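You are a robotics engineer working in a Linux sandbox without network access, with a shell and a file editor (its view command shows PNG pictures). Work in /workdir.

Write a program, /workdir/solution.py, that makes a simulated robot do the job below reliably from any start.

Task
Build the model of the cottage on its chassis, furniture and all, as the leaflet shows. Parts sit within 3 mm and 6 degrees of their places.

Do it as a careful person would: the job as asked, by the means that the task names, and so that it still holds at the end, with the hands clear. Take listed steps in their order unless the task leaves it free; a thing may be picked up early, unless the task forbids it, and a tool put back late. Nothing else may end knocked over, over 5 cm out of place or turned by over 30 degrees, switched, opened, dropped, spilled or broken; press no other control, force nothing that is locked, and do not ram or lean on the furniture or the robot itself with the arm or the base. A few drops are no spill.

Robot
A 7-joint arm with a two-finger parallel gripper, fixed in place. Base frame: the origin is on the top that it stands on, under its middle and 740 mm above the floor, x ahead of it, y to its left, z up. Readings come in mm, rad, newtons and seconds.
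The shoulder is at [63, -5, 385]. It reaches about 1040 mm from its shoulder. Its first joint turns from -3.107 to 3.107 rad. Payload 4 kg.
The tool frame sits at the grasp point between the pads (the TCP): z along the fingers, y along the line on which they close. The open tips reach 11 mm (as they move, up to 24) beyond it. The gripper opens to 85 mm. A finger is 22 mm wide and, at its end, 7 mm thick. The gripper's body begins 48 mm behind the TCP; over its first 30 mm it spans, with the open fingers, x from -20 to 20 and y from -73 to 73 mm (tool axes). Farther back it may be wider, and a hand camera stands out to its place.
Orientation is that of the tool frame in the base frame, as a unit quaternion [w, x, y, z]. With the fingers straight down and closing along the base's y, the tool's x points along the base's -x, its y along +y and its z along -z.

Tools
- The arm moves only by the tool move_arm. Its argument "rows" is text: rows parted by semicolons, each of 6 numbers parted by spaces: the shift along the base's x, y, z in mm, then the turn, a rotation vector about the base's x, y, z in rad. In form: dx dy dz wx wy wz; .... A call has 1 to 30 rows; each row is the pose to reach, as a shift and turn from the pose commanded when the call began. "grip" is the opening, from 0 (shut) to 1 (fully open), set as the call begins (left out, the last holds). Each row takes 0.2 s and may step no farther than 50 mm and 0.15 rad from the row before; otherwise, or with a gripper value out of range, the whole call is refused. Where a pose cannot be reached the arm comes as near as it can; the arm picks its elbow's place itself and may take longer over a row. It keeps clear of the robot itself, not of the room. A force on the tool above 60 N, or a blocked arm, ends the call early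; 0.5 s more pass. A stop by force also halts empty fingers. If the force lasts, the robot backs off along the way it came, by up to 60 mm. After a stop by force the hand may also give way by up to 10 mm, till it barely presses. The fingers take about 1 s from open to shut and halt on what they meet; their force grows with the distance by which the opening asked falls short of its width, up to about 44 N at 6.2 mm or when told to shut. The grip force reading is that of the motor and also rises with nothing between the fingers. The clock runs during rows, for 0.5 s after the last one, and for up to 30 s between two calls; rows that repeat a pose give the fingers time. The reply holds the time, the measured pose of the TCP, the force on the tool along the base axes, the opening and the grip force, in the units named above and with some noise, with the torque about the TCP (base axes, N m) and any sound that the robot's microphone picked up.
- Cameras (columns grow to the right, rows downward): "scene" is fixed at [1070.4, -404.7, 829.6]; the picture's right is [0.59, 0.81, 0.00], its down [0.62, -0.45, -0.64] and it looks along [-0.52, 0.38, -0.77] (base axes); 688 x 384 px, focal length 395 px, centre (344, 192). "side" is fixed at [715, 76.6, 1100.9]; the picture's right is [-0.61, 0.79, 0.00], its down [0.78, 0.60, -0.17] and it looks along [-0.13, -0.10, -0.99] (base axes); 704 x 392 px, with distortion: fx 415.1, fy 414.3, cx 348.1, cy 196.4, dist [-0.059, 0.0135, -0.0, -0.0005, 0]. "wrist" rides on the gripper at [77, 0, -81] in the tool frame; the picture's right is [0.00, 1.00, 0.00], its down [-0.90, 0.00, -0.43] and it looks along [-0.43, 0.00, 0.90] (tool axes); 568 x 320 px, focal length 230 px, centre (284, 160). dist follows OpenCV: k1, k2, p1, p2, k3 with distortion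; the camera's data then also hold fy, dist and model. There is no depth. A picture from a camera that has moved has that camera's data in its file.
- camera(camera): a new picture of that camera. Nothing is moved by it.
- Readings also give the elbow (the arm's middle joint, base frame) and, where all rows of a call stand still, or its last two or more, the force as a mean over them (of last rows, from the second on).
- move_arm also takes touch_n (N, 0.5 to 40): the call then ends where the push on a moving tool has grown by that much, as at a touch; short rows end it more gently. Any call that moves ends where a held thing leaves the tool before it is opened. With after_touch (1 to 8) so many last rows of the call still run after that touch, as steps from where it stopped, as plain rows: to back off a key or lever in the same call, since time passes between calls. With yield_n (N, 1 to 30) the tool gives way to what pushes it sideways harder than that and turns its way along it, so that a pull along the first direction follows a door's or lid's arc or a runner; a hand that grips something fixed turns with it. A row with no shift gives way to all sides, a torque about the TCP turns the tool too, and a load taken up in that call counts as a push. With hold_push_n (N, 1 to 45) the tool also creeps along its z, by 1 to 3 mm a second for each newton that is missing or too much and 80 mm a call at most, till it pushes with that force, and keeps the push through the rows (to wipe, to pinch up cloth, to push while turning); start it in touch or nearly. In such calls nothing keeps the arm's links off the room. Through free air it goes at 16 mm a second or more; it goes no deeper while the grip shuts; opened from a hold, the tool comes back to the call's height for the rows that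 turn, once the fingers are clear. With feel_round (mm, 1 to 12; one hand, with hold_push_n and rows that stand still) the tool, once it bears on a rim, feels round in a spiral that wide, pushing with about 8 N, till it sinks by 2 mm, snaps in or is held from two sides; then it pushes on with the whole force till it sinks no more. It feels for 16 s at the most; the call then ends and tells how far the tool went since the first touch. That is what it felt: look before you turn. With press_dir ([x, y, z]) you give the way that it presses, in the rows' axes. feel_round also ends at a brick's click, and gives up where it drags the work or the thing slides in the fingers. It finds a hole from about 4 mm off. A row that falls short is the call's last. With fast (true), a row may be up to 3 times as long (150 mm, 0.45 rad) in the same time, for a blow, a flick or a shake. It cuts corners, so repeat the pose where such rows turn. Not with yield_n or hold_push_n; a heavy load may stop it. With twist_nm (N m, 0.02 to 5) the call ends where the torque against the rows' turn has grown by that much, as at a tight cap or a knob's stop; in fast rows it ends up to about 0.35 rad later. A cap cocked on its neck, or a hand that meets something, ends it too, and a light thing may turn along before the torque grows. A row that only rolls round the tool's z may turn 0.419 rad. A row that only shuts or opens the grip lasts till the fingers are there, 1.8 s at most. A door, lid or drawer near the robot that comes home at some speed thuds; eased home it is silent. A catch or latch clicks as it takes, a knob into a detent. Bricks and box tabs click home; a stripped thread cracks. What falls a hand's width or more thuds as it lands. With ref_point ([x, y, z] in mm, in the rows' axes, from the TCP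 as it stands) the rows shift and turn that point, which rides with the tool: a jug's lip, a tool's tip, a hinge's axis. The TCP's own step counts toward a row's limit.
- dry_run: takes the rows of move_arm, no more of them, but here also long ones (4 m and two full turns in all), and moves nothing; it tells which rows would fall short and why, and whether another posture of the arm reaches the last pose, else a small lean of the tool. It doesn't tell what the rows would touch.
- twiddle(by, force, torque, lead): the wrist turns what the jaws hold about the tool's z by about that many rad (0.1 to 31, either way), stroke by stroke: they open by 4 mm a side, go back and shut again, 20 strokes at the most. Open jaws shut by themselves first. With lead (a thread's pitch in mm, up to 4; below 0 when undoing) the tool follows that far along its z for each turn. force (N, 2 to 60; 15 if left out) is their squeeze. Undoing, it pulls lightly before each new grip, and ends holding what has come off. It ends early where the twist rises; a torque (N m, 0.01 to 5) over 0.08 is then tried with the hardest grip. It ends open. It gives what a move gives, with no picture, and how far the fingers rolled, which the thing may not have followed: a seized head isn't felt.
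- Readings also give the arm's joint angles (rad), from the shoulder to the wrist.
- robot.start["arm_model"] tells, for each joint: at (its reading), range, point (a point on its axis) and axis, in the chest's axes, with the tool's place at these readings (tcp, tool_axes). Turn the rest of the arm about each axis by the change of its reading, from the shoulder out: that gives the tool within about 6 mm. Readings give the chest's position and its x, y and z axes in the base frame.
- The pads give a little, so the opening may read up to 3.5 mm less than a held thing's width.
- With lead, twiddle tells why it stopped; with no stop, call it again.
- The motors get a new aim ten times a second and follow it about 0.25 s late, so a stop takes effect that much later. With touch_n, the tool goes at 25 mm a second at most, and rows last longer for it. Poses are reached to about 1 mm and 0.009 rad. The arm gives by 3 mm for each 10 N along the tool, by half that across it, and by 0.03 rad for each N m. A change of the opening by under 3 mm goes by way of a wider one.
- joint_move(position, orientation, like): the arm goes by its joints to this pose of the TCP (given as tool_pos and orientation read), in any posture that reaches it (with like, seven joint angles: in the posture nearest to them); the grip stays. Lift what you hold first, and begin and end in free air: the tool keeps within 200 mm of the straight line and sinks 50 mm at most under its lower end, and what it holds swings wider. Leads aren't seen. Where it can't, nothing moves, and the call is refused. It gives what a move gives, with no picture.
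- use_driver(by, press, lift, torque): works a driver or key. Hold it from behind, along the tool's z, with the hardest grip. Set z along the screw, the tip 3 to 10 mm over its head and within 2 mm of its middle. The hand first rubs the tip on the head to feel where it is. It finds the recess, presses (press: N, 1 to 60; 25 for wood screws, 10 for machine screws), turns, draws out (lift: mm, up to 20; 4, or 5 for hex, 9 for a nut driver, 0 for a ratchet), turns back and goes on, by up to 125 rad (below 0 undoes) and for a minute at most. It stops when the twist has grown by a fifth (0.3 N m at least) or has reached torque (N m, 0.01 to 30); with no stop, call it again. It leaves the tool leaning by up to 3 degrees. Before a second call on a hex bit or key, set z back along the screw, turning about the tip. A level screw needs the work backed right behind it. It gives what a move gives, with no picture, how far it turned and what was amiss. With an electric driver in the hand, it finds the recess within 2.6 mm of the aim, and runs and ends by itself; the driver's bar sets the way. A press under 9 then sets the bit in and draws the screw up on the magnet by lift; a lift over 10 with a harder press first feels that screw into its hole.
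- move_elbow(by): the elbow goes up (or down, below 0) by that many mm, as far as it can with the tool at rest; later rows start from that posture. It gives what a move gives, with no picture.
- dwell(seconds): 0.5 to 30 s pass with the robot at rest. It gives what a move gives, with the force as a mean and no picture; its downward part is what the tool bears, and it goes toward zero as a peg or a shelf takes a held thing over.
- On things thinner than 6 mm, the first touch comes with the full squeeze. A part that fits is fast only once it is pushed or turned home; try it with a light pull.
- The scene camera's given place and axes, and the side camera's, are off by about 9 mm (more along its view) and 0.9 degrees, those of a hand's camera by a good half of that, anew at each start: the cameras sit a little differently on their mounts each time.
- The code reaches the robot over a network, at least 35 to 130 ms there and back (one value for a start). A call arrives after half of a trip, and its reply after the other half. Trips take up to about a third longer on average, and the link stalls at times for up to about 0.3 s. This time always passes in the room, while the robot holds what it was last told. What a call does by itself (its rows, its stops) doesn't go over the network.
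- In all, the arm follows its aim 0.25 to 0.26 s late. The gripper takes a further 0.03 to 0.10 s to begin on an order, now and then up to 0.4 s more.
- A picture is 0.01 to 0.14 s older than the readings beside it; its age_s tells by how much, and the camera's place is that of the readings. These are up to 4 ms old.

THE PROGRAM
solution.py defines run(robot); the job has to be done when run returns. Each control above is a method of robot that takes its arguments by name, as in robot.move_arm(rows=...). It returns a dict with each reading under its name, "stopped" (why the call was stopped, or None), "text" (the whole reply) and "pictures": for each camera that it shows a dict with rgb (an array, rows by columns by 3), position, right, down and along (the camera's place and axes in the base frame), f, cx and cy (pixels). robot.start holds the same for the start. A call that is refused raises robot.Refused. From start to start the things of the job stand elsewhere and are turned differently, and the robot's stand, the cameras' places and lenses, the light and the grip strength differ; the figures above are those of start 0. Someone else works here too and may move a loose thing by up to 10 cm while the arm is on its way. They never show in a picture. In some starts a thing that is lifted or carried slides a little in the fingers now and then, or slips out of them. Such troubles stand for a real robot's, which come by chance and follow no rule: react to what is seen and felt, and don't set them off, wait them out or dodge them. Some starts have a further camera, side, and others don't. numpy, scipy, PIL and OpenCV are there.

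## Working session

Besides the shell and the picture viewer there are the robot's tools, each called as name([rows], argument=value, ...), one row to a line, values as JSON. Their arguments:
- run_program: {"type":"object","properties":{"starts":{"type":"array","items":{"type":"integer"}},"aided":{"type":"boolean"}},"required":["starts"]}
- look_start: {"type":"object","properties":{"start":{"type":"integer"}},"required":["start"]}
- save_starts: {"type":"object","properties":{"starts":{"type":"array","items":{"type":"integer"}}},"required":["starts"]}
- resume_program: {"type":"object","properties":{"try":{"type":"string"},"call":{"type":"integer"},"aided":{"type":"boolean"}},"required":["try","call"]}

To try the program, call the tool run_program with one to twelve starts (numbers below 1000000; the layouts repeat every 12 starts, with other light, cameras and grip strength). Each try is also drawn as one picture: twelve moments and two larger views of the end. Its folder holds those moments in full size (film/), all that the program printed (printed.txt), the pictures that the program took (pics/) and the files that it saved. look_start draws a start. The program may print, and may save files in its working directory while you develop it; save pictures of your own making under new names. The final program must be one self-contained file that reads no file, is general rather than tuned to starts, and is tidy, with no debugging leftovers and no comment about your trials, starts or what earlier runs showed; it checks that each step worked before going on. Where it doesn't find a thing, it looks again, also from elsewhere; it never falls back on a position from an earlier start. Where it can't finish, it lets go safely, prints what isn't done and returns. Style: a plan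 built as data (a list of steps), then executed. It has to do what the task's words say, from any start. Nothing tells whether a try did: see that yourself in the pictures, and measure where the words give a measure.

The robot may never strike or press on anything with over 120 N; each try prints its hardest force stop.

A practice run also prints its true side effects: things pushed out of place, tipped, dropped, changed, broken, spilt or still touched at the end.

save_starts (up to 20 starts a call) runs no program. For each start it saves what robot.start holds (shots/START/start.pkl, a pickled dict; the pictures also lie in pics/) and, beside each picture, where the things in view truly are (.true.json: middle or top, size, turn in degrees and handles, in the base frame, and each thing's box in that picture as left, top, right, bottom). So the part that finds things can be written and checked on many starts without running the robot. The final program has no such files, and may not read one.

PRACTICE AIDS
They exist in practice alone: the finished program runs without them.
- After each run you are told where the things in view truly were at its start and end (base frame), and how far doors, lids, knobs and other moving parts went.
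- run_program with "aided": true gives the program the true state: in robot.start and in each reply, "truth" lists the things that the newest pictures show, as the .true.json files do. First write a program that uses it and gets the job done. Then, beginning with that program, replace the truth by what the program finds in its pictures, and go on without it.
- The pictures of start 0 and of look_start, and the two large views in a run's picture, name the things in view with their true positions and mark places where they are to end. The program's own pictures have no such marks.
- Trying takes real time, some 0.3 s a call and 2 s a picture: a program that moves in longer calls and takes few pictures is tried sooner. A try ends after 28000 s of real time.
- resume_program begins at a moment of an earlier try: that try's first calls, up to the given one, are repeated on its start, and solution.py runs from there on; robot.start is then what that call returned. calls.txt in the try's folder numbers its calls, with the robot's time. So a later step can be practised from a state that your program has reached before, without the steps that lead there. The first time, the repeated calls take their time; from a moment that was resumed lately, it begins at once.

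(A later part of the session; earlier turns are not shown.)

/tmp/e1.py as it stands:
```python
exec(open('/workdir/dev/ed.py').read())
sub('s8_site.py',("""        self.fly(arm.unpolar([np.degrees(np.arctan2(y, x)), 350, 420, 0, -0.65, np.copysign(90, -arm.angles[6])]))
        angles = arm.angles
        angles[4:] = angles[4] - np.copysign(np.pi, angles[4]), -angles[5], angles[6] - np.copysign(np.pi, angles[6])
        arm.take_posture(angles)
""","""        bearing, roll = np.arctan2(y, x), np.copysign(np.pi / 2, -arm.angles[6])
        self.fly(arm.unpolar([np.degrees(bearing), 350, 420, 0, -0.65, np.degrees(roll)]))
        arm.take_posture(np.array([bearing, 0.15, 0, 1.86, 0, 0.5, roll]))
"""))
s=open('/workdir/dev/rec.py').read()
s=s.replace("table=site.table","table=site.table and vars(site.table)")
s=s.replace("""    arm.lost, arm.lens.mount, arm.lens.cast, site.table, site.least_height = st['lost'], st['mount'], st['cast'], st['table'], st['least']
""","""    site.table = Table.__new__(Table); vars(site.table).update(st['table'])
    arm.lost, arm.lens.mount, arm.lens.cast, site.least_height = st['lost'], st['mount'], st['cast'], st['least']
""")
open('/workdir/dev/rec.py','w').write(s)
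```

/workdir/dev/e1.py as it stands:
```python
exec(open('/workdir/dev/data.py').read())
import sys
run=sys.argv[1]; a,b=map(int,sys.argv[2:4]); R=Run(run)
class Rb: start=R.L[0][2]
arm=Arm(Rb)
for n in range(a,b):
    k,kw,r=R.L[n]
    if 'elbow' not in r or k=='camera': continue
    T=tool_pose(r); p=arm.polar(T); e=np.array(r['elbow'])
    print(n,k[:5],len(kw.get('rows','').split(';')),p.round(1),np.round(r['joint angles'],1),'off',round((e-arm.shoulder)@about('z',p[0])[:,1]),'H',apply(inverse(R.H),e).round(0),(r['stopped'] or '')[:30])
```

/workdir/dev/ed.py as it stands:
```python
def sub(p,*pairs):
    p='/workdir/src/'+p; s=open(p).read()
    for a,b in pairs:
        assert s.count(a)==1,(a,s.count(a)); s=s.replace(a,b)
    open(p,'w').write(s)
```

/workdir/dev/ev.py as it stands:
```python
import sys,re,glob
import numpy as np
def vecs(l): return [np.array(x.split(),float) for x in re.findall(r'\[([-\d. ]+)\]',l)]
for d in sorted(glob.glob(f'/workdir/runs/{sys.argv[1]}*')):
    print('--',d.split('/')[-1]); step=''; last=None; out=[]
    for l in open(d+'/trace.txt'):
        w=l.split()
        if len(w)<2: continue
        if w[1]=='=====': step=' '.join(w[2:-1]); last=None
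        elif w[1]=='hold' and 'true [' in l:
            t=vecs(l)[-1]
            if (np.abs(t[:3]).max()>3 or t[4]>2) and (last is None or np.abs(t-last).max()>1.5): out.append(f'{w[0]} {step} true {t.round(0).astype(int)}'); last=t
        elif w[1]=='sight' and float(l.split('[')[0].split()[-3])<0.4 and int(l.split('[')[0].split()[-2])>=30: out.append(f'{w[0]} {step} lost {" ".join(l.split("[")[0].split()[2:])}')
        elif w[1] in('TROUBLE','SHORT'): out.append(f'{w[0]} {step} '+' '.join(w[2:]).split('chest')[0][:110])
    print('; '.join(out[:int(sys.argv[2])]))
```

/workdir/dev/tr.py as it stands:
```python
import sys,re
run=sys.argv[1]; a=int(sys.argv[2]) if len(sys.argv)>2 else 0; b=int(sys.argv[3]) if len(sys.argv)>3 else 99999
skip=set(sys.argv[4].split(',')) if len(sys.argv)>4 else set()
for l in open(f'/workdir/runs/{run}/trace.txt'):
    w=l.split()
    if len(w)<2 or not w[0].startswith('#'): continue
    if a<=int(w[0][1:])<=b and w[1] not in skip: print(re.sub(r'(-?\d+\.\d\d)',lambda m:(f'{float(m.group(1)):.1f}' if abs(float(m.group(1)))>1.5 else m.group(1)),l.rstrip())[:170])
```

run_program(starts=[180,181,182,183,184,185,186,187,188,189,190,191], aided=true)

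```text
start 180: the program ran to its end; ended at 18 s after 9 calls; force stops 0; side effects: none; picture: runs/024_start180/film.png
truly, at the start (base frame, mm): model chassis middle [465.0, -106.0, 23.0], turned 136.0 degrees; long wall middle [649.0, -383.0, 48.0], turned 144.0 degrees; notched wall middle [682.0, -339.0, 48.0], turned 144.0 degrees; end wall middle [760.0, -328.0, 48.0], turned 144.0 degrees; entrance wall middle [668.0, -261.0, 48.0], turned 144.0 degrees; partition wall middle [793.0, -283.0, 44.0], turned 144.0 degrees; porch railing middle [701.0, -216.0, 28.0], turned 144.0 degrees; outset window middle [430.0, 138.0, 19.0], turned -44.0 degrees; model bed middle [703.0, -65.0, 18.0], turned 121.0 degrees; model kitchen middle [647.0, 17.0, 18.0], turned 160.0 degrees; model sofa middle [519.0, 57.0, 17.0], turned -173.0 degrees; porch post middle [354.0, 161.0, 47.0], turned 125.0 degrees; porch post middle [318.0, 136.0, 47.0], turned 125.0 degrees; porch post middle [328.0, 197.0, 47.0], turned 125.0 degrees; porch post middle [293.0, 172.0, 47.0], turned 125.0 degrees; main roof middle [221.0, 60.0, 27.0], turned 143.0 degrees
truly, at the end (base frame, mm): model chassis middle [465.0, -106.0, 23.0], turned 136.0 degrees; long wall middle [649.0, -383.0, 48.0], turned 144.0 degrees; notched wall middle [682.0, -339.0, 48.0], turned 144.0 degrees; end wall middle [760.0, -328.0, 48.0], turned 144.0 degrees; entrance wall middle [668.0, -261.0, 48.0], turned 144.0 degrees; partition wall middle [793.0, -283.0, 44.0], turned 144.0 degrees; porch railing middle [701.0, -216.0, 28.0], turned 144.0 degrees; outset window middle [430.0, 138.0, 19.0], turned -44.0 degrees; model bed middle [703.0, -65.0, 18.0], turned 121.0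 degrees; model kitchen middle [647.0, 17.0, 18.0], turned 160.0 degrees; model sofa middle [519.0, 57.0, 17.0], turned -173.0 degrees; porch post middle [354.0, 161.0, 47.0], turned 125.0 degrees; porch post middle [318.0, 136.0, 47.0], turned 125.0 degrees; porch post middle [328.0, 197.0, 47.0], turned 125.0 degrees; porch post middle [293.0, 172.0, 47.0], turned 125.0 degrees; main roof middle [221.0, 60.0, 27.0], turned 143.0 degrees
Stopped: the arm was held up on its way. Not in place: sofa, kitchen, bed, entrance wall, end wall, partition, notched wall, long wall, railing, post 1, post 2, post 3, post 4, window, porch roof, main roof, steps, chimney.

start 181: the program ran to its end; ended at 1989 s after 821 calls; force stops 0; side effects: none; picture: runs/024_start181/film.png
truly, at the start (base frame, mm): model chassis middle [448.0, -129.0, 23.0], turned 136.0 degrees; long wall middle [627.0, -379.0, 48.0], turned 137.0 degrees; notched wall middle [664.0, -339.0, 48.0], turned 137.0 degrees; end wall middle [743.0, -337.0, 48.0], turned 137.0 degrees; entrance wall middle [660.0, -260.0, 48.0], turned 137.0 degrees; partition wall middle [781.0, -297.0, 44.0], turned 137.0 degrees; porch railing middle [697.0, -219.0, 28.0], turned 137.0 degrees; outset window middle [527.0, 101.0, 19.0], turned 68.0 degrees; model bed middle [842.0, -196.0, 18.0], turned 49.0 degrees; model kitchen middle [731.0, -112.0, 18.0], turned 86.0 degrees; model sofa middle [494.0, 148.0, 17.0], turned 69.0 degrees; porch post middle [331.0, 161.0, 47.0], turned 141.0 degrees; porch post middle [304.0, 127.0, 47.0], turned 141.0 degrees; porch post middle [297.0, 189.0, 47.0], turned 141.0 degrees; porch post middle [270.0, 155.0, 47.0], turned 141.0 degrees;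 main roof middle [190.0, 95.0, 27.0], turned 137.0 degrees
truly, at the end (base frame, mm): model chassis middle [448.0, -129.0, 23.0], turned 136.0 degrees; long wall middle [420.0, -180.0, 75.0], turned -44.0 degrees; notched wall middle [487.0, -111.0, 75.0], turned 136.0 degrees; end wall middle [520.0, -209.0, 75.0], turned 46.0 degrees; entrance wall middle [387.0, -81.0, 75.0], turned -134.0 degrees; partition wall middle [471.0, -162.0, 71.0], turned -134.0 degrees; porch railing middle [344.0, -40.0, 55.0], turned -134.0 degrees; outset window middle [480.0, -96.0, 95.0], turned 136.0 degrees; model bed middle [496.0, -186.0, 54.0], turned 136.0 degrees; model kitchen middle [456.0, -119.0, 54.0], turned 136.0 degrees; model sofa middle [393.0, -129.0, 53.0], turned 136.0 degrees; porch post middle [312.0, -73.0, 75.0], turned 136.0 degrees; porch post middle [376.0, -7.0, 75.0], turned 136.0 degrees; porch post middle [342.0, -102.0, 75.0], turned 46.0 degrees; porch post middle [406.0, -36.0, 75.0], turned 136.0 degrees; main roof middle [453.0, -144.0, 135.0], turned 136.0 degrees
entrance wall: it slipped from the fingers; trying again
post 2: it slipped from the fingers; trying again
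steps: it slipped from the fingers; trying again
steps: the fingers did not close on it; trying again

start 182: the program ran to its end; ended at 1585 s after 725 calls; force stops 0; side effects: none; picture: runs/024_start182/film.png
truly, at the start (base frame, mm): model chassis middle [435.0, -80.0, 23.0], turned 137.0 degrees; long wall middle [675.0, -372.0, 48.0], turned 130.0 degrees; notched wall middle [717.0, -336.0, 48.0], turned 130.0 degrees; end wall middle [796.0, -344.0, 48.0], turned 130.0 degrees; entrance wall middle [722.0, -257.0, 48.0], turned 130.0 degrees; partition wall middle [838.0, -308.0, 44.0], turned 130.0 degrees; porch railing middle [764.0, -221.0, 28.0], turned 130.0 degrees; outset window middle [473.0, 129.0, 19.0], turned -16.0 degrees; model bed middle [646.0, -54.0, 18.0], turned 83.0 degrees; model kitchen middle [608.0, 64.0, 18.0], turned -75.0 degrees; model sofa middle [494.0, 45.0, 17.0], turned 17.0 degrees; porch post middle [374.0, 169.0, 47.0], turned 118.0 degrees; porch post middle [335.0, 148.0, 47.0], turned 118.0 degrees; porch post middle [353.0, 208.0, 47.0], turned 118.0 degrees; porch post middle [314.0, 187.0, 47.0], turned 118.0 degrees; main roof middle [202.0, 100.0, 27.0], turned 139.0 degrees
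truly, at the end (base frame, mm): model chassis middle [434.0, -81.0, 23.0], turned 138.0 degrees; long wall middle [407.0, -132.0, 75.0], turned -43.0 degrees; notched wall middle [472.0, -61.0, 75.0], turned 138.0 degrees; end wall middle [508.0, -159.0, 75.0], turned 48.0 degrees; entrance wall middle [372.0, -35.0, 75.0], turned -132.0 degrees; partition wall middle [458.0, -113.0, 71.0], turned -132.0 degrees; porch railing middle [328.0, 6.0, 55.0], turned 47.0 degrees; outset window middle [465.0, -47.0, 95.0], turned 138.0 degrees; model bed middle [484.0, -137.0, 54.0], turned 137.0 degrees; model kitchen middle [442.0, -71.0, 54.0], turned 138.0 degrees; porch post middle [359.0, 40.0, 75.0], turned 138.0 degrees; porch post middle [390.0, 11.0, 75.0], turned 138.0 degrees; porch post middle [237.0, -21.0, 5.0], turned 129.0 degrees; porch post middle [328.0, -56.0, 75.0], turned 138.0 degrees; main roof middle [440.0, -97.0, 135.0], turned 138.0 degrees; porch roof middle [344.0, -8.0, 122.0], turned -42.0 degrees
partition: it slipped from the fingers; trying again
post 1: it slipped from the fingers; trying again
post 1: it slipped from the fingers; trying again
GIVEN UP post 1

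start 183: the program ran to its end; ended at 1191 s after 614 calls; force stops 0; side effects: none; picture: runs/024_start183/film.png
truly, at the start (base frame, mm): model chassis middle [307.0, -317.0, 23.0], turned 90.0 degrees; long wall middle [225.0, -639.0, 48.0], turned 92.0 degrees; notched wall middle [280.0, -637.0, 48.0], turned 92.0 degrees; end wall middle [337.0, -691.0, 48.0], turned 92.0 degrees; entrance wall middle [333.0, -577.0, 48.0], turned 92.0 degrees; partition wall middle [392.0, -689.0, 44.0], turned 92.0 degrees; porch railing middle [388.0, -575.0, 28.0], turned 92.0 degrees; outset window middle [449.0, -271.0, 19.0], turned -154.0 degrees; model bed middle [475.0, -543.0, 18.0], turned -85.0 degrees; model kitchen middle [171.0, -370.0, 18.0], turned 85.0 degrees; model sofa middle [488.0, -82.0, 17.0], turned -117.0 degrees; porch post middle [399.0, -93.0, 47.0], turned 90.0 degrees; porch post middle [355.0, -93.0, 47.0], turned 90.0 degrees; porch post middle [399.0, -49.0, 47.0], turned 90.0 degrees; porch post middle [355.0, -49.0, 47.0], turned 90.0 degrees; main roof middle [233.0, 3.0, 27.0], turned 92.0 degrees
truly, at the end (base frame, mm): model chassis middle [307.0, -317.0, 23.0], turned 90.0 degrees; long wall middle [251.0, -332.0, 75.0], turned -90.0 degrees; notched wall middle [349.0, -332.0, 75.0], turned 90.0 degrees; end wall middle [299.0, -424.0, 75.0], turned 0.0 degrees; entrance wall middle [299.0, -240.0, 75.0], turned -180.0 degrees; partition wall middle [299.0, -356.0, 71.0], turned -180.0 degrees; porch railing middle [299.0, -180.0, 55.0], turned 180.0 degrees; outset window middle [355.0, -318.0, 95.0], turned 90.0 degrees; model bed middle [299.0, -391.0, 54.0], turned 90.0 degrees; model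 kitchen middle [319.0, -316.0, 54.0], turned 90.0 degrees; model sofa middle [268.0, -278.0, 53.0], turned 90.0 degrees; porch post middle [345.0, -180.0, 75.0], turned 90.0 degrees; porch post middle [345.0, -222.0, 75.0], turned 90.0 degrees; porch post middle [253.0, -180.0, 75.0], turned 90.0 degrees; porch post middle [253.0, -222.0, 75.0], turned 0.0 degrees; main roof middle [302.0, -332.0, 135.0], turned 91.0 degrees
kitchen: the fingers did not close on it; trying again
entrance wall: it slipped from the fingers; trying again
notched wall: it slipped from the fingers; trying again

start 184: the program ran to its end; ended at 2450 s after 1078 calls; force stops 0; side effects: none; picture: runs/024_start184/film.png
truly, at the start (base frame, mm): model chassis middle [298.0, 364.0, 23.0], turned 96.0 degrees; long wall middle [312.0, 44.0, 48.0], turned 95.0 degrees; notched wall middle [367.0, 49.0, 48.0], turned 95.0 degrees; end wall middle [426.0, -3.0, 48.0], turned 95.0 degrees; entrance wall middle [417.0, 111.0, 48.0], turned 95.0 degrees; partition wall middle [481.0, 2.0, 44.0], turned 95.0 degrees; porch railing middle [472.0, 115.0, 28.0], turned 95.0 degrees; outset window middle [444.0, 416.0, 19.0], turned 60.0 degrees; model bed middle [448.0, 245.0, 18.0], turned 156.0 degrees; model kitchen middle [515.0, 412.0, 18.0], turned 98.0 degrees; model sofa middle [447.0, 344.0, 17.0], turned -146.0 degrees; porch post middle [459.0, 621.0, 47.0], turned 101.0 degrees; porch post middle [416.0, 613.0, 47.0], turned 101.0 degrees; porch post middle [451.0, 664.0, 47.0], turned 101.0 degrees; porch post middle [408.0, 656.0, 47.0], turned 101.0 degrees; main roof middle [292.0, 687.0, 27.0], turned 97.0 degrees
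truly, at the end (base frame, mm): model chassis middle [298.0, 363.0, 23.0], turned 96.0 degrees; long wall middle [479.0, 407.0, 3.0], turned -102.0 degrees; notched wall middle [340.0, 352.0, 75.0], turned 96.0 degrees; end wall middle [302.0, 256.0, 75.0], turned 6.0 degrees; entrance wall middle [283.0, 439.0, 75.0], turned -174.0 degrees; partition wall middle [295.0, 324.0, 71.0], turned -174.0 degrees; porch railing middle [468.0, 279.0, 3.0], turned 129.0 degrees; outset window middle [391.0, 516.0, 19.0], turned 69.0 degrees; model bed middle [298.0, 289.0, 54.0], turned 96.0 degrees; model kitchen middle [311.0, 366.0, 54.0], turned 96.0 degrees; model sofa middle [257.0, 398.0, 53.0], turned 96.0 degrees; porch post middle [459.0, 621.0, 47.0], turned 101.0 degrees; porch post middle [416.0, 613.0, 47.0], turned 101.0 degrees; porch post middle [451.0, 664.0, 47.0], turned 101.0 degrees; porch post middle [408.0, 656.0, 47.0], turned 101.0 degrees; main roof middle [292.0, 687.0, 27.0], turned 97.0 degrees
entrance wall: it does not go into its place; trying again
notched wall: it slipped from the fingers; trying again
long wall: it slipped from the fingers; trying again
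long wall: it does not go into its place; trying again
long wall: the fingers did not close on it; trying again
long wall: the fingers did not close on it; trying again
long wall: it slipped from the fingers; trying again
long wall: the fingers did not close on it; trying again
long wall: the fingers did not close on it; trying again
long wall: the fingers did not close on it; trying again
long wall: the fingers did not close on it; trying again
long wall: the fingers did not close on it; trying again
long wall: the fingers did not close on it; trying again
long wall: the arm was held up on its way; trying again
long wall: the arm was held up on its way; trying again
long wall: the arm was held up on its way; trying again
long wall: the arm was held up on its way; trying again
long wall: the arm was held up on its way; trying again
GIVEN UP long wall
railing: the arm was held up on its way; trying again
railing: the arm was held up on its way; trying again
railing: the arm was held up on its way; trying again
railing: the arm was held up on its way; trying again
railing: the arm was held up on its way; trying again
railing: the arm was held up on its way; trying again
railing: the arm was held up on its way; trying again
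railing: the arm was held up on its way; trying again
railing: the arm was held up on its way; trying again
railing: the arm was held up on its way; trying again
railing: something is in the way on the table; trying again
railing: the arm was held up on its way; trying again
railing: the arm was held up on its way; trying again
railing: the arm was held up on its way; trying again
railing: the arm was held up on its way; trying again
railing: the arm was held up on its way; trying again
railing: the arm was held up on its way; trying again
railing: the arm was held up on its way; trying again
railing: the arm was held up on its way; trying again
railing: the arm was held up on its way; trying again
railing: the arm was held up on its way; trying again
railing: the arm was held up on its way; trying again
GIVEN UP railing
Stopped: given up with it in the hand. Not in place: railing, post 1, post 2, post 3, post 4, window, porch roof, main roof, steps, chimney.

start 185: the program ran to its end; ended at 1535 s after 784 calls; force stops 0; side effects: none; picture: runs/024_start185/film.png
truly, at the start (base frame, mm): model chassis middle [318.0, 356.0, 23.0], turned 90.0 degrees; long wall middle [302.0, -24.0, 48.0], turned 114.0 degrees; notched wall middle [352.0, -1.0, 48.0], turned 114.0 degrees; end wall middle [426.0, -31.0, 48.0], turned 114.0 degrees; entrance wall middle [379.0, 73.0, 48.0], turned 114.0 degrees; partition wall middle [476.0, -8.0, 44.0], turned 114.0 degrees; porch railing middle [429.0, 96.0, 28.0], turned 114.0 degrees; outset window middle [502.0, 405.0, 19.0], turned 4.0 degrees; model bed middle [480.0, 509.0, 18.0], turned -162.0 degrees; model kitchen middle [494.0, 343.0, 18.0], turned 99.0 degrees; model sofa middle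 [486.0, 776.0, 17.0], turned 111.0 degrees; porch post middle [467.0, 571.0, 47.0], turned 87.0 degrees; porch post middle [423.0, 574.0, 47.0], turned 87.0 degrees; porch post middle [470.0, 615.0, 47.0], turned 87.0 degrees; porch post middle [426.0, 618.0, 47.0], turned 87.0 degrees; main roof middle [228.0, 696.0, 27.0], turned 89.0 degrees
truly, at the end (base frame, mm): model chassis middle [318.0, 356.0, 23.0], turned 90.0 degrees; long wall middle [262.0, 341.0, 75.0], turned -90.0 degrees; notched wall middle [358.0, 341.0, 75.0], turned 90.0 degrees; end wall middle [311.0, 249.0, 75.0], turned 0.0 degrees; entrance wall middle [310.0, 433.0, 75.0], turned -180.0 degrees; partition wall middle [311.0, 317.0, 71.0], turned -180.0 degrees; porch railing middle [310.0, 493.0, 55.0], turned -180.0 degrees; outset window middle [364.0, 357.0, 95.0], turned 90.0 degrees; model bed middle [310.0, 282.0, 54.0], turned 90.0 degrees; model kitchen middle [330.0, 357.0, 54.0], turned 90.0 degrees; model sofa middle [280.0, 395.0, 53.0], turned 90.0 degrees; porch post middle [356.0, 493.0, 75.0], turned 90.0 degrees; porch post middle [356.0, 451.0, 75.0], turned 90.0 degrees; porch post middle [263.0, 493.0, 75.0], turned 90.0 degrees; porch post middle [264.0, 451.0, 75.0], turned 0.0 degrees; main roof middle [310.0, 341.0, 135.0], turned 90.0 degrees
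sofa: it slipped from the fingers; trying again
entrance wall: it does not go into its place; trying again
entrance wall: it does not sit in its place; trying again
entrance wall: it does not sit in its place; trying again
entrance wall: it does not sit in its place; trying again
notched wall: it slipped from the fingers; trying again
post 1: it slipped from the fingers; trying again

start 186: the program ran to its end; ended at 1319 s after 636 calls; force stops 0; side effects: none; picture: runs/024_start186/film.png
truly, at the start (base frame, mm): model chassis middle [467.0, -92.0, 23.0], turned 146.0 degrees; long wall middle [593.0, -420.0, 48.0], turned 132.0 degrees; notched wall middle [634.0, -383.0, 48.0], turned 132.0 degrees; end wall middle [713.0, -389.0, 48.0], turned 132.0 degrees; entrance wall middle [637.0, -304.0, 48.0], turned 132.0 degrees; partition wall middle [754.0, -353.0, 44.0], turned 132.0 degrees; porch railing middle [678.0, -267.0, 28.0], turned 132.0 degrees; outset window middle [637.0, -4.0, 19.0], turned -25.0 degrees; model bed middle [444.0, 198.0, 18.0], turned -121.0 degrees; model kitchen middle [717.0, -100.0, 18.0], turned 73.0 degrees; model sofa middle [592.0, 56.0, 17.0], turned -94.0 degrees; porch post middle [378.0, 165.0, 47.0], turned 146.0 degrees; porch post middle [354.0, 128.0, 47.0], turned 146.0 degrees; porch post middle [342.0, 189.0, 47.0], turned 146.0 degrees; porch post middle [317.0, 153.0, 47.0], turned 146.0 degrees; main roof middle [218.0, 91.0, 27.0], turned 139.0 degrees
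truly, at the end (base frame, mm): model chassis middle [467.0, -92.0, 23.0], turned 146.0 degrees; long wall middle [448.0, -147.0, 75.0], turned -34.0 degrees; notched wall middle [503.0, -67.0, 75.0], turned 146.0 degrees; end wall middle [551.0, -159.0, 75.0], turned 56.0 degrees; entrance wall middle [398.0, -56.0, 75.0], turned -124.0 degrees; partition wall middle [495.0, -121.0, 71.0], turned -124.0 degrees; porch railing middle [349.0, -22.0, 55.0], turned 56.0 degrees; outset window middle [493.0, -53.0, 95.0], turned 146.0 degrees; model bed middle [524.0, -140.0, 54.0], turned 146.0 degrees; model kitchen middle [474.0, -82.0, 54.0], turned 146.0 degrees; model sofa middle [414.0, -102.0, 53.0], turned 146.0 degrees; porch post middle [323.0, -60.0, 75.0], turned 146.0 degrees; porch post middle [375.0, 16.0, 75.0], turned 145.0 degrees; porch post middle [358.0, -84.0, 75.0], turned 56.0 degrees; porch post middle [410.0, -8.0, 75.0], turned 146.0 degrees; main roof middle [475.0, -106.0, 135.0], turned 147.0 degrees
notched wall: it slipped from the fingers; trying again
post 4: it slipped from the fingers; trying again
window: it slipped from the fingers; trying again

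start 187: the program ran to its end; ended at 1152 s after 602 calls; force stops 0; side effects: none; picture: runs/024_start187/film.png
truly, at the start (base frame, mm): model chassis middle [237.0, -388.0, 23.0], turned 97.0 degrees; long wall middle [190.0, -726.0, 48.0], turned 102.0 degrees; notched wall middle [244.0, -714.0, 48.0], turned 102.0 degrees; end wall middle [310.0, -758.0, 48.0], turned 102.0 degrees; entrance wall middle [285.0, -647.0, 48.0], turned 102.0 degrees; partition wall middle [363.0, -746.0, 44.0], turned 102.0 degrees; porch railing middle [339.0, -635.0, 28.0], turned 102.0 degrees; outset window middle [484.0, -201.0, 19.0], turned 102.0 degrees; model bed middle [461.0, -484.0, 18.0], turned -90.0 degrees; model kitchen middle [409.0, -408.0, 18.0], turned 64.0 degrees; model sofa middle [410.0, -261.0, 17.0], turned -101.0 degrees; porch post middle [360.0, -176.0, 47.0], turned 83.0 degrees; porch post middle [316.0, -170.0, 47.0], turned 83.0 degrees; porch post middle [365.0, -132.0, 47.0], turned 83.0 degrees; porch post middle [322.0, -126.0, 47.0], turned 83.0 degrees; main roof middle [202.0, -35.0, 27.0], turned 86.0 degrees
truly, at the end (base frame, mm): model chassis middle [235.0, -388.0, 23.0], turned 97.0 degrees; long wall middle [182.0, -410.0, 75.0], turned -83.0 degrees; notched wall middle [277.0, -398.0, 75.0], turned 97.0 degrees; end wall middle [240.0, -495.0, 75.0], turned 7.0 degrees; entrance wall middle [218.0, -312.0, 75.0], turned -173.0 degrees; partition wall middle [232.0, -428.0, 71.0], turned -173.0 degrees; porch railing middle [211.0, -253.0, 55.0], turned -173.0 degrees; outset window middle [281.0, -383.0, 95.0], turned 97.0 degrees; model bed middle [237.0, -462.0, 54.0], turned 97.0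 degrees; model kitchen middle [248.0, -386.0, 54.0], turned 97.0 degrees; model sofa middle [193.0, -354.0, 53.0], turned 97.0 degrees; porch post middle [257.0, -247.0, 75.0], turned 97.0 degrees; porch post middle [262.0, -289.0, 75.0], turned 97.0 degrees; porch post middle [165.0, -259.0, 75.0], turned 7.0 degrees; porch post middle [170.0, -300.0, 75.0], turned 7.0 degrees; main roof middle [229.0, -403.0, 135.0], turned 97.0 degrees
notched wall: it slipped from the fingers; trying again
main roof: it slipped from the fingers; trying again

start 188: the program ran to its end; ended at 2199 s after 997 calls; force stops 0; side effects: none; picture: runs/024_start188/film.png
truly, at the start (base frame, mm): model chassis middle [235.0, -392.0, 23.0], turned 89.0 degrees; long wall middle [157.0, -715.0, 48.0], turned 80.0 degrees; notched wall middle [211.0, -725.0, 48.0], turned 80.0 degrees; end wall middle [256.0, -790.0, 48.0], turned 80.0 degrees; entrance wall middle [275.0, -678.0, 48.0], turned 80.0 degrees; partition wall middle [310.0, -799.0, 44.0], turned 80.0 degrees; porch railing middle [329.0, -687.0, 28.0], turned 80.0 degrees; outset window middle [390.0, -286.0, 19.0], turned -47.0 degrees; model bed middle [434.0, -454.0, 18.0], turned 124.0 degrees; model kitchen middle [388.0, -545.0, 18.0], turned -168.0 degrees; model sofa middle [303.0, -190.0, 17.0], turned 5.0 degrees; porch post middle [418.0, -166.0, 47.0], turned 91.0 degrees; porch post middle [374.0, -167.0, 47.0], turned 91.0 degrees; porch post middle [417.0, -122.0, 47.0], turned 91.0 degrees; porch post middle [373.0, -123.0, 47.0], turned 91.0 degrees; main roof middle [227.0, -57.0, 27.0], turned 96.0 degrees
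truly, at the end (base frame, mm): model chassis middle [234.0, -392.0, 23.0], turned 89.0 degrees; long wall middle [177.0, -407.0, 75.0], turned -91.0 degrees; notched wall middle [275.0, -408.0, 75.0], turned 89.0 degrees; end wall middle [224.0, -499.0, 75.0], turned -1.0 degrees; entrance wall middle [227.0, -314.0, 75.0], turned 179.0 degrees; partition wall middle [225.0, -431.0, 71.0], turned 179.0 degrees; porch railing middle [229.0, -256.0, 55.0], turned -1.0 degrees; outset window middle [281.0, -393.0, 95.0], turned 89.0 degrees; model bed middle [225.0, -466.0, 54.0], turned 89.0 degrees; model kitchen middle [246.0, -392.0, 54.0], turned 89.0 degrees; model sofa middle [196.0, -353.0, 53.0], turned 89.0 degrees; porch post middle [275.0, -256.0, 75.0], turned 88.0 degrees; porch post middle [274.0, -298.0, 75.0], turned 89.0 degrees; porch post middle [183.0, -254.0, 75.0], turned 89.0 degrees; porch post middle [181.0, -296.0, 75.0], turned -2.0 degrees; main roof middle [226.0, -404.0, 135.0], turned 89.0 degrees
entrance wall: it slipped from the fingers; trying again
partition: it does not sit in its place; trying again
long wall: it slipped from the fingers; trying again
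steps: it slipped from the fingers; trying again

start 189: the program ran to its end; ended at 2110 s after 965 calls; force stops 0; side effects: none; picture: runs/024_start189/film.png
truly, at the start (base frame, mm): model chassis middle [218.0, -367.0, 23.0], turned 93.0 degrees; long wall middle [170.0, -713.0, 48.0], turned 100.0 degrees; notched wall middle [224.0, -703.0, 48.0], turned 100.0 degrees; end wall middle [288.0, -750.0, 48.0], turned 100.0 degrees; entrance wall middle [269.0, -638.0, 48.0], turned 100.0 degrees; partition wall middle [343.0, -741.0, 44.0], turned 100.0 degrees; porch railing middle [323.0, -628.0, 28.0], turned 100.0 degrees; outset window middle [367.0, -368.0, 19.0], turned -71.0 degrees; model bed middle [362.0, -445.0, 18.0], turned -174.0 degrees; model kitchen middle [437.0, -706.0, 18.0], turned -1.0 degrees; model sofa middle [438.0, -410.0, 17.0], turned -31.0 degrees; porch post middle [404.0, -189.0, 47.0], turned 108.0 degrees; porch post middle [362.0, -203.0, 47.0], turned 108.0 degrees; porch post middle [391.0, -147.0, 47.0], turned 108.0 degrees; porch post middle [349.0, -161.0, 47.0], turned 108.0 degrees; main roof middle [202.0, -34.0, 27.0], turned 81.0 degrees
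truly, at the end (base frame, mm): model chassis middle [218.0, -367.0, 23.0], turned 93.0 degrees; long wall middle [162.0, -385.0, 75.0], turned -87.0 degrees; notched wall middle [258.0, -380.0, 75.0], turned 93.0 degrees; end wall middle [215.0, -476.0, 75.0], turned 3.0 degrees; entrance wall middle [206.0, -291.0, 75.0], turned -177.0 degrees; partition wall middle [212.0, -406.0, 71.0], turned -177.0 degrees; porch railing middle [203.0, -231.0, 55.0], turned -177.0 degrees; outset window middle [400.0, -282.0, 12.0], turned -83.0 degrees; model bed middle [213.0, -441.0, 54.0], turned 93.0 degrees; model kitchen middle [230.0, -365.0, 54.0], turned 93.0 degrees; model sofa middle [178.0, -330.0, 53.0], turned 93.0 degrees; porch post middle [249.0, -228.0, 75.0], turned 93.0 degrees; porch post middle [251.0, -270.0, 75.0], turned 93.0 degrees; porch post middle [157.0, -233.0, 75.0], turned 92.0 degrees; porch post middle [159.0, -275.0, 75.0], turned 93.0 degrees; main roof middle [210.0, -386.0, 135.0], turned 93.0 degrees
notched wall: it slipped from the fingers; trying again
window: it slipped from the fingers; trying again
GIVEN UP window
steps: the fingers did not close on it; trying again
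steps: the fingers did not close on it; trying again
steps: the fingers did not close on it; trying again
steps: the fingers did not close on it; trying again
steps: the fingers did not close on it; trying again
steps: the fingers did not close on it; trying again
steps: the fingers did not close on it; trying again

start 190: the program ran to its end; ended at 1894 s after 773 calls; force stops 0; side effects: none; picture: runs/024_start190/film.png
truly, at the start (base frame, mm): model chassis middle [267.0, -322.0, 23.0], turned 87.0 degrees; long wall middle [219.0, -637.0, 48.0], turned 85.0 degrees; notched wall middle [273.0, -641.0, 48.0], turned 85.0 degrees; end wall middle [324.0, -703.0, 48.0], turned 85.0 degrees; entrance wall middle [333.0, -589.0, 48.0], turned 85.0 degrees; partition wall middle [379.0, -707.0, 44.0], turned 85.0 degrees; porch railing middle [388.0, -593.0, 28.0], turned 85.0 degrees; outset window middle [430.0, -483.0, 19.0], turned 180.0 degrees; model bed middle [482.0, -735.0, 18.0], turned -169.0 degrees; model kitchen middle [486.0, -176.0, 18.0], turned -172.0 degrees; model sofa middle [518.0, -311.0, 17.0], turned -73.0 degrees; porch post middle [474.0, -98.0, 47.0], turned 83.0 degrees; porch post middle [431.0, -93.0, 47.0], turned 83.0 degrees; porch post middle [479.0, -54.0, 47.0], turned 83.0 degrees; porch post middle [436.0, -49.0, 47.0], turned 83.0 degrees; main roof middle [227.0, -1.0, 27.0], turned 118.0 degrees
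truly, at the end (base frame, mm): model chassis middle [267.0, -322.0, 23.0], turned 87.0 degrees; long wall middle [210.0, -334.0, 75.0], turned -93.0 degrees; notched wall middle [306.0, -339.0, 75.0], turned 87.0 degrees; end wall middle [253.0, -428.0, 75.0], turned -3.0 degrees; entrance wall middle [264.0, -245.0, 75.0], turned 177.0 degrees; partition wall middle [257.0, -360.0, 71.0], turned 177.0 degrees; porch railing middle [267.0, -185.0, 55.0], turned 177.0 degrees; outset window middle [541.0, -313.0, 12.0], turned 128.0 degrees; model bed middle [255.0, -395.0, 54.0], turned 87.0 degrees; model kitchen middle [280.0, -322.0, 54.0], turned 87.0 degrees; model sofa middle [231.0, -281.0, 53.0], turned 87.0 degrees; porch post middle [313.0, -187.0, 75.0], turned 87.0 degrees; porch post middle [310.0, -229.0, 75.0], turned 87.0 degrees; porch post middle [221.0, -182.0, 75.0], turned -3.0 degrees; porch post middle [218.0, -224.0, 75.0], turned -3.0 degrees; main roof middle [258.0, -336.0, 135.0], turned 87.0 degrees
long wall: it slipped from the fingers; trying again
window: it slipped from the fingers; trying again
window: it does not stay where it is seen; trying again
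GIVEN UP window

start 191: the program ran to its end; ended at 1781 s after 838 calls; force stops 0; side effects: none; picture: runs/024_start191/film.png
truly, at the start (base frame, mm): model chassis middle [312.0, -345.0, 23.0], turned 90.0 degrees; long wall middle [252.0, -636.0, 48.0], turned 83.0 degrees; notched wall middle [307.0, -643.0, 48.0], turned 83.0 degrees; end wall middle [354.0, -706.0, 48.0], turned 83.0 degrees; entrance wall middle [369.0, -593.0, 48.0], turned 83.0 degrees; partition wall middle [409.0, -713.0, 44.0], turned 83.0 degrees; porch railing middle [423.0, -600.0, 28.0], turned 83.0 degrees; outset window middle [183.0, -217.0, 19.0], turned -152.0 degrees; model bed middle [456.0, -464.0, 18.0], turned 112.0 degrees; model kitchen middle [474.0, -315.0, 18.0], turned 38.0 degrees; model sofa middle [471.0, -202.0, 17.0], turned 41.0 degrees; porch post middle [418.0, -71.0, 47.0], turned 73.0 degrees; porch post middle [376.0, -58.0, 47.0], turned 73.0 degrees; porch post middle [431.0, -29.0, 47.0], turned 73.0 degrees; porch post middle [389.0, -16.0, 47.0], turned 73.0 degrees; main roof middle [238.0, -51.0, 27.0], turned 80.0 degrees
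truly, at the end (base frame, mm): model chassis middle [311.0, -346.0, 23.0], turned 90.0 degrees; long wall middle [255.0, -361.0, 75.0], turned -90.0 degrees; notched wall middle [351.0, -361.0, 75.0], turned 90.0 degrees; end wall middle [304.0, -453.0, 75.0], turned 0.0 degrees; entrance wall middle [303.0, -269.0, 75.0], turned -180.0 degrees; partition wall middle [304.0, -384.0, 71.0], turned -180.0 degrees; porch railing middle [303.0, -209.0, 55.0], turned 0.0 degrees; outset window middle [357.0, -346.0, 95.0], turned 90.0 degrees; model bed middle [303.0, -420.0, 54.0], turned 90.0 degrees; model kitchen middle [324.0, -344.0, 54.0], turned 90.0 degrees; model sofa middle [273.0, -307.0, 53.0], turned 90.0 degrees; porch post middle [349.0, -209.0, 75.0], turned 91.0 degrees; porch post middle [349.0, -250.0, 75.0], turned 90.0 degrees; porch post middle [256.0, -209.0, 75.0], turned 0.0 degrees; porch post middle [256.0, -251.0, 75.0], turned 0.0 degrees; main roof middle [303.0, -361.0, 135.0], turned 90.0 degrees
end wall: it slipped from the fingers; trying again
post 2: it slipped from the fingers; trying again
steps: the fingers did not close on it; trying again
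```

```bash
cd /workdir; cat runs/024_start180/trace.txt | cut -c1-200; python dev/e1.py 024_start180 1 10 | cut -c1-220; python dev/ev.py 024 6 2>&1 | cut -c1-260 | head -60
```

```text
#2 hint 0.48 [462.63 -130.88 0.00] 135.41
#2 elbow -191.79
#6 confirm [0.91]
#6 elbow -174.74
#8 SHORT ['out of reach, approached as far as the arm can: row 7 (row 7: joint 6, 7 at its end (1 is at the shoulder); short by 9.0 mm and 0.105 rad)']
#9 SHORT ['out of reach, approached as far as the arm can: row 1 (row 1: joint 6, 7 at its end (1 is at the shoulder); short by 13.0 mm and 0.0 rad)']
#9 END 18 18.10 7.85
-- 024_start180
#8  ['out of reach, approached as far as the arm can: row 7 (row 7: joint 6, 7 at its end (1 is at the shoulder); ; #9  ['out of reach, approached as far as the arm can: row 1 (row 1: joint 6, 7 at its end (1 is at the shoulder); 
-- 024_start181
#125 entrance wall 249.40 it slipped from the fingers; #322 post 2 680.00 it slipped from the fingers; #505 steps 1027.30 it slipped from the fingers; #636 steps 1027.30 lost steps 0.29 49 0.00; #756 steps 1027.30 the fingers did not close on it; #793 steps 10
-- 024_start182
#170 partition 311.40 it slipped from the fingers; #303 post 1 588.00 it slipped from the fingers; #344 post 1 588.00 there is no way to take hold of it; #479 post 1 931.70 it slipped from the fingers; #619 post 1 931.70 there is no way to take hold of it
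-- 024_start183
#89 kitchen 174.80 lost kitchen 0.12 112 0.00; #114 kitchen 174.80 the fingers did not close on it; #181 entrance wall 313.10 it slipped from the fingers; #283 notched wall 511.50 it slipped from the fingers; #315 notched wall 511.50 lost notched wall 0.33 90 
-- 024_start184
#137 entrance wall 240.40 it does not go into its place; #228 notched wall 445.70 it slipped from the fingers; #285 long wall 568.10 it slipped from the fingers; #327 long wall 568.10 it does not go into its place; #338 long wall 568.10 lost long wall 0.10 95 
-- 024_start185
#53 sofa 108.10 it slipped from the fingers; #169 entrance wall 335.30 it does not go into its place; #202 entrance wall 335.30 it does not sit in its place; #227 entrance wall 335.30 it does not sit in its place; #275 entrance wall 335.30 it does not sit in i
-- 024_start186
#188 notched wall 357.20 it slipped from the fingers; #352 post 4 713.20 it slipped from the fingers; #442 window 918.60 it slipped from the fingers
-- 024_start187
#97 bed 219.50 lost bed 0.02 114 0.00; #99 bed 219.50 lost bed 0.00 105 0.00; #231 notched wall 443.30 it slipped from the fingers; #479 main roof 907.00 it slipped from the fingers
-- 024_start188
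#71 kitchen 153.80 lost kitchen 0.03 120 0.00; #73 kitchen 153.80 lost kitchen 0.06 111 0.00; #156 entrance wall 282.20 it slipped from the fingers; #255 partition 450.80 it does not sit in its place; #309 long wall 598.40 it slipped from the fingers; #379 lon
-- 024_start189
#206 notched wall 396.20 it slipped from the fingers; #423 window 800.20 it slipped from the fingers; #453 window 800.20 there is no way to take hold of it; #623 window 903.40 lost window 0.25 66 0.00; #625 window 903.40 lost window 0.24 51 0.00; #648 window 9
-- 024_start190
#228 long wall 449.70 it slipped from the fingers; #250 long wall 449.70 there is no way to take hold of it; #420 window 868.60 it slipped from the fingers; #492 window 868.60 lost window 0.27 97 0.00; #551 window 868.60 lost window 0.24 80 0.00; #555 window 8
-- 024_start191
#147 end wall 267.80 it slipped from the fingers; #226 end wall 267.80 lost end wall 0.37 122 0.00; #376 post 2 666.30 it slipped from the fingers; #574 post 2 666.30 lost post 2 0.22 79 0.00; #584 post 2 666.30 lost post 2 0.35 82 0.00; #769 steps 1636.90 losTraceback (most recent call last):
  File "/workdir/dev/e1.py", line 3, in <module>
    run=sys.argv[1]; a,b=map(int,sys.argv[2:4]); R=Run(run)
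                                                   ~~~^^^^^
  File "<string>", line 20, in __init__
  File "<string>", line 10, in lens_of
IndexError: list index out of range
```

```bash
cd /workdir; cat dev/dr.py; python dev/tr.py 024_start184 130 700 checkpoint,sight,slide,grip,elbow 2>&1 | cut -c1-190 | head -130
```

```text
import sys,re,glob
# only the steps with trouble, tersely
for d in sorted(glob.glob(f'/workdir/runs/{sys.argv[1]}*')):
    print('--',d.split('/')[-1]); blocks=[]
    for l in open(d+'/trace.txt'):
        w=l.split()
        if len(w)<2: continue
        if w[1]=='=====' or not blocks: blocks.append([])
        blocks[-1].append(l.rstrip())
    for b in blocks:
        b=[l for i,l in enumerate(b) if sum(k.split()[1:4]==l.split()[1:4] for k in b[:i])<2 or l.split()[1] not in ('SHORT','TROUBLE')]
        if not any('TROUBLE' in l or 'SHORT' in l for l in b): continue
        on=False
        for l in b:
            w=l.split(); on=on or w[1] in('TROUBLE','INJECTED','SHORT')
            if w[1]=='=====' or on and w[1] in sys.argv[2].split(',')+['TROUBLE','INJECTED','FOUND','GIVEN','SHORT']:
                print(re.sub(r'(-?\d+\.\d\d)',lambda m:(f'{float(m.group(1)):.0f}' if abs(float(m.group(1)))>9.5 else f'{float(m.group(1)):.1f}' if abs(float(m.group(1)))>1 else m.group(1).replace('0.','.')),l)[:150])
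#132 SLID
#135 down [0.46 0.27 11.2 -0.21 0.01 0.01] True
#136 push [-0.47 -0.55 6.8 0.26 -0.02 -0.90] chest axes: [[1.0, 0.0, 0.0001], [0.0, 1.0, 0.0001], [-0.0001, -0.0001, 1.0]]
#137 TROUBLE it does not go into its place
#140 SLID
#141 put [-0.39 -0.20 3.2 0.14 -0.07 -0.10] True
#144 plan 0.00 0.00 6 0.00 [0.00 0.00 15.0] place 1.00
#160 down [0.51 -0.18 14.0 -0.01 -0.13 0.01] True
#161 push [0.51 -0.64 4.5 0.47 0.19 -0.91] chest axes: [[1.0, 0.0, 0.0001], [0.0, 1.0, 0.0001], [-0.0001, -0.0001, 1.0]]
#167 sits [0.82 0.80 0.52 0.81 0.82] 163 [-0.71 0.66 0.72 0.42 0.60 -0.59] True 2 true [0.60 0.40 0.00 -0.80 0.00]
#167 ===== end wall 356.0 50.4
#167 plan 0.00 0.00 6 0.00 [0.00 0.00 15.0] place 1.00
#185 down [0.06 -0.04 -0.20 -0.03 -0.36 -0.17] True
#186 push [0.22 0.08 -0.60 0.09 -0.25 -0.17]
#194 sits [0.83 0.67 0.57 0.68 0.64] 168 [-0.49 0.03 0.03 -0.00 -0.21 0.08] True 2 true [-0.20 0.10 0.00 0.30 0.00]
#194 ===== partition 404.1 52.6
#194 plan 0.00 0.00 6 0.00 [0.00 0.00 15.0] place 1.00
#205 SLID
#211 down [0.09 0.18 -0.41 -0.01 -0.17 0.16] True
#212 push [-0.06 0.02 -0.51 0.11 -0.06 0.04]
#218 sits [0.88 0.70 0.63 0.61 0.58] 105 [0.09 0.15 -0.12 0.02 0.07 0.19] True 2 true [0.00 0.30 0.00 0.20 0.00]
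#218 ===== notched wall 445.7 54.8
#218 plan 0.00 0.00 6 0.00 [0.00 0.00 15.0] place 1.00
#228 INJECTED 6
#228 TROUBLE it slipped from the fingers
#228 FALLEN [380.9 187.7 136.0]
#244 fallen 40 0.36 0.88 [378.4 126.8 57.6] 6
#250 best 0.34 0.86 [378.4 126.7 57.3] 9
#250 FOUND [378.4 126.7 57.3] 0.21 [-0.04 0.31 -0.28 0.20 0.06 0.03] true [-0.40 -0.70 0.70 0.20 0.00]
#250 plan 0.00 0.00 6 0.00 [0.00 0.00 15.0] place 1.00
#268 down [0.21 -0.18 -0.40 -0.08 0.00 -0.28] True
#269 push [0.18 -0.38 -0.33 0.01 0.08 -0.28]
#275 sits [0.84 0.69 0.69 0.59 0.52] 240 [-0.05 0.01 0.35 0.14 0.06 0.01] True 2 true [0.10 -0.20 0.00 0.20 0.00]
#275 ===== long wall 568.1 91.9
#275 plan 5.0 5.0 6 0.00 [0.00 0.00 15.0] place 1.00
#285 TROUBLE it slipped from the fingers
#285 FALLEN [321.8 80.1 127.7]
#301 fallen 40 0.38 0.75 [312.2 45.3 52.9] 6
#307 best 0.31 0.75 [312.2 45.5 53.3] 9
#307 FOUND [312.2 45.5 53.2] 3.4 [-0.00 0.00 0.00 -0.00 -0.00 -0.00] true [-0.20 -0.50 -0.30 -0.00 3.0]
#307 plan 13.4 10.0 6 0.00 [0.00 0.00 15.0] place 1.00
#319 SLID
#325 down [-1.08 0.33 13.6 -0.09 0.16 0.17] True
#326 push [0.66 0.55 10.2 0.08 0.47 0.82] chest axes: [[1.0, 0.0, 0.0], [0.0, 1.0, 0.0001], [0.0, -0.0001, 1.0]]
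#327 TROUBLE it does not go into its place
#332 put [-0.53 0.19 7.4 -0.10 -0.17 0.01] True
#335 plan 0.00 0.00 6 0.00 [0.00 0.00 15.0] place 1.00
#363 locate long wall 0.17 0.21 0.25 [555.6 164.6 0.00] -89.9 10
#365 locate long wall -0.05 0.18 0.10 [553.0 161.9 0.00] -85.7 11
#367 locate long wall -0.01 0.28 0.21 [564.5 166.8 0.00] 90.0 12
#369 locate long wall 0.12 0.07 0.18 [532.8 182.8 0.00] -95.3 13
#382 fallen 40 0.53 0.71 [476.4 302.8 6.8] 6
#390 best 0.55 0.79 [457.9 306.4 2.5] 9
#390 FOUND [457.9 306.4 2.5] 91.5 [0.00 -0.00 -0.00 0.00 0.00 0.00] true [9.1 -2.4 0.50 0.40 90.0]
#390 plan 1.49 0.00 78.0 0.00 [0.00 0.00 15.0] table 0.00
#402 TROUBLE the fingers did not close on it
#402 plan 1.49 0.00 78.0 0.00 [0.00 0.00 15.0] table 0.00
#429 fallen 40 0.60 0.88 [448.7 279.9 2.4] 6
#435 best 0.57 0.84 [449.1 279.9 2.2] 9
#435 FOUND [449.1 279.9 2.2] 92.0 [-0.05 -0.57 0.07 -2.0 0.03 0.04] true [0.90 0.10 0.80 -0.10 90.0]
#435 TROUBLE the fingers did not close on it
#435 plan 30.0 60.0 78.0 0.00 [0.00 0.00 15.0] slot 0.00
#461 down [10.3 -0.86 0.03 0.16 0.17 -0.05] True
#462 push [-1.04 0.83 -0.16 -0.21 0.40 0.86] stopped in row 4: it sank and bears again, or is held from two sides; the commanded pose is now the measured one
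#465 plan 45.0 45.0 6 0.00 [0.00 0.00 15.0] table 1.00
#487 put [0.08 1.00 1.7 -0.06 0.10 -0.10] True
#490 plan 0.00 0.00 6 0.00 [0.00 0.00 15.0] place 1.00
#503 TROUBLE it slipped from the fingers
#503 FALLEN [389.6 366.7 215.2]
#519 fallen 40 0.61 0.74 [451.0 407.1 15.2] 6
#525 best 0.60 0.73 [450.8 407.1 15.0] 9
#525 FOUND [450.8 407.1 15.0] 72.8 [0.00 0.00 0.00 -0.00 -0.00 0.00] true [0.20 -0.10 0.00 0.10 74.0]
#525 plan 17.2 0.00 78.0 0.00 [0.00 0.00 15.0] table 0.00
#552 fallen 40 0.47 0.70 [418.9 424.9 13.2] 6
#558 best 0.51 0.66 [419.1 425.0 13.2] 9
#558 FOUND [419.1 425.0 13.2] 97.8 [0.00 0.00 0.00 0.00 -0.00 -0.00] true [8.9 -3.0 -1.20 0.70 83.0]
#558 TROUBLE the fingers did not close on it
#558 plan 8.4 0.00 78.0 0.00 [0.00 0.00 15.0] table 0.00
#569 TROUBLE the fingers did not close on it
#569 FALLEN [446.1 470.7 204.9]
#586 fallen 40 0.54 0.58 [428.0 419.7 14.8] 6
#592 best 0.48 0.50 [440.3 418.8 25.1] 9
#592 fallen 140 0.35 0.50 [549.5 375.6 63.4] 9
#599 best 0.48 0.50 [440.3 418.8 25.1] 12
#599 FOUND [440.3 418.8 25.1] 64.3 [-0.00 0.00 -0.00 -0.00 -0.00 0.00] true [-12.3 3.2 -13.1 2.0 83.0]
#599 plan 64.3 0.00 6.0 0.00 [0.00 0.00 15.0] table 1.00
#624 TROUBLE the fingers did not close on it
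#624 plan 40.8 60.0 78.0 0.00 [0.00 0.00 15.0] slot 0.00
#654 fallen 40 0.60 0.85 [441.1 410.7 2.7] 6
#663 best 0.58 0.90 [440.9 410.8 2.2] 9
#663 FOUND [440.9 410.8 2.3] 92.4 [0.00 -0.00 0.00 -0.00 0.00 0.00] true [1.10 -0.80 0.70 0.10 90.0]
#663 TROUBLE the fingers did not close on it
#663 plan 2.4 0.00 78.0 0.00 [0.00 0.00 15.0] table 0.00
#689 fallen 40 0.06 0.21 [336.8 57.7 47.2] 6
#689 best 0 0 [441.2 410.8 2.3] 6
#689 fallen 140 0.00 0.42 [386.9 384.9 53.4] 6
#698 best 0.07 0.43 [372.1 396.2 38.3] 9
```

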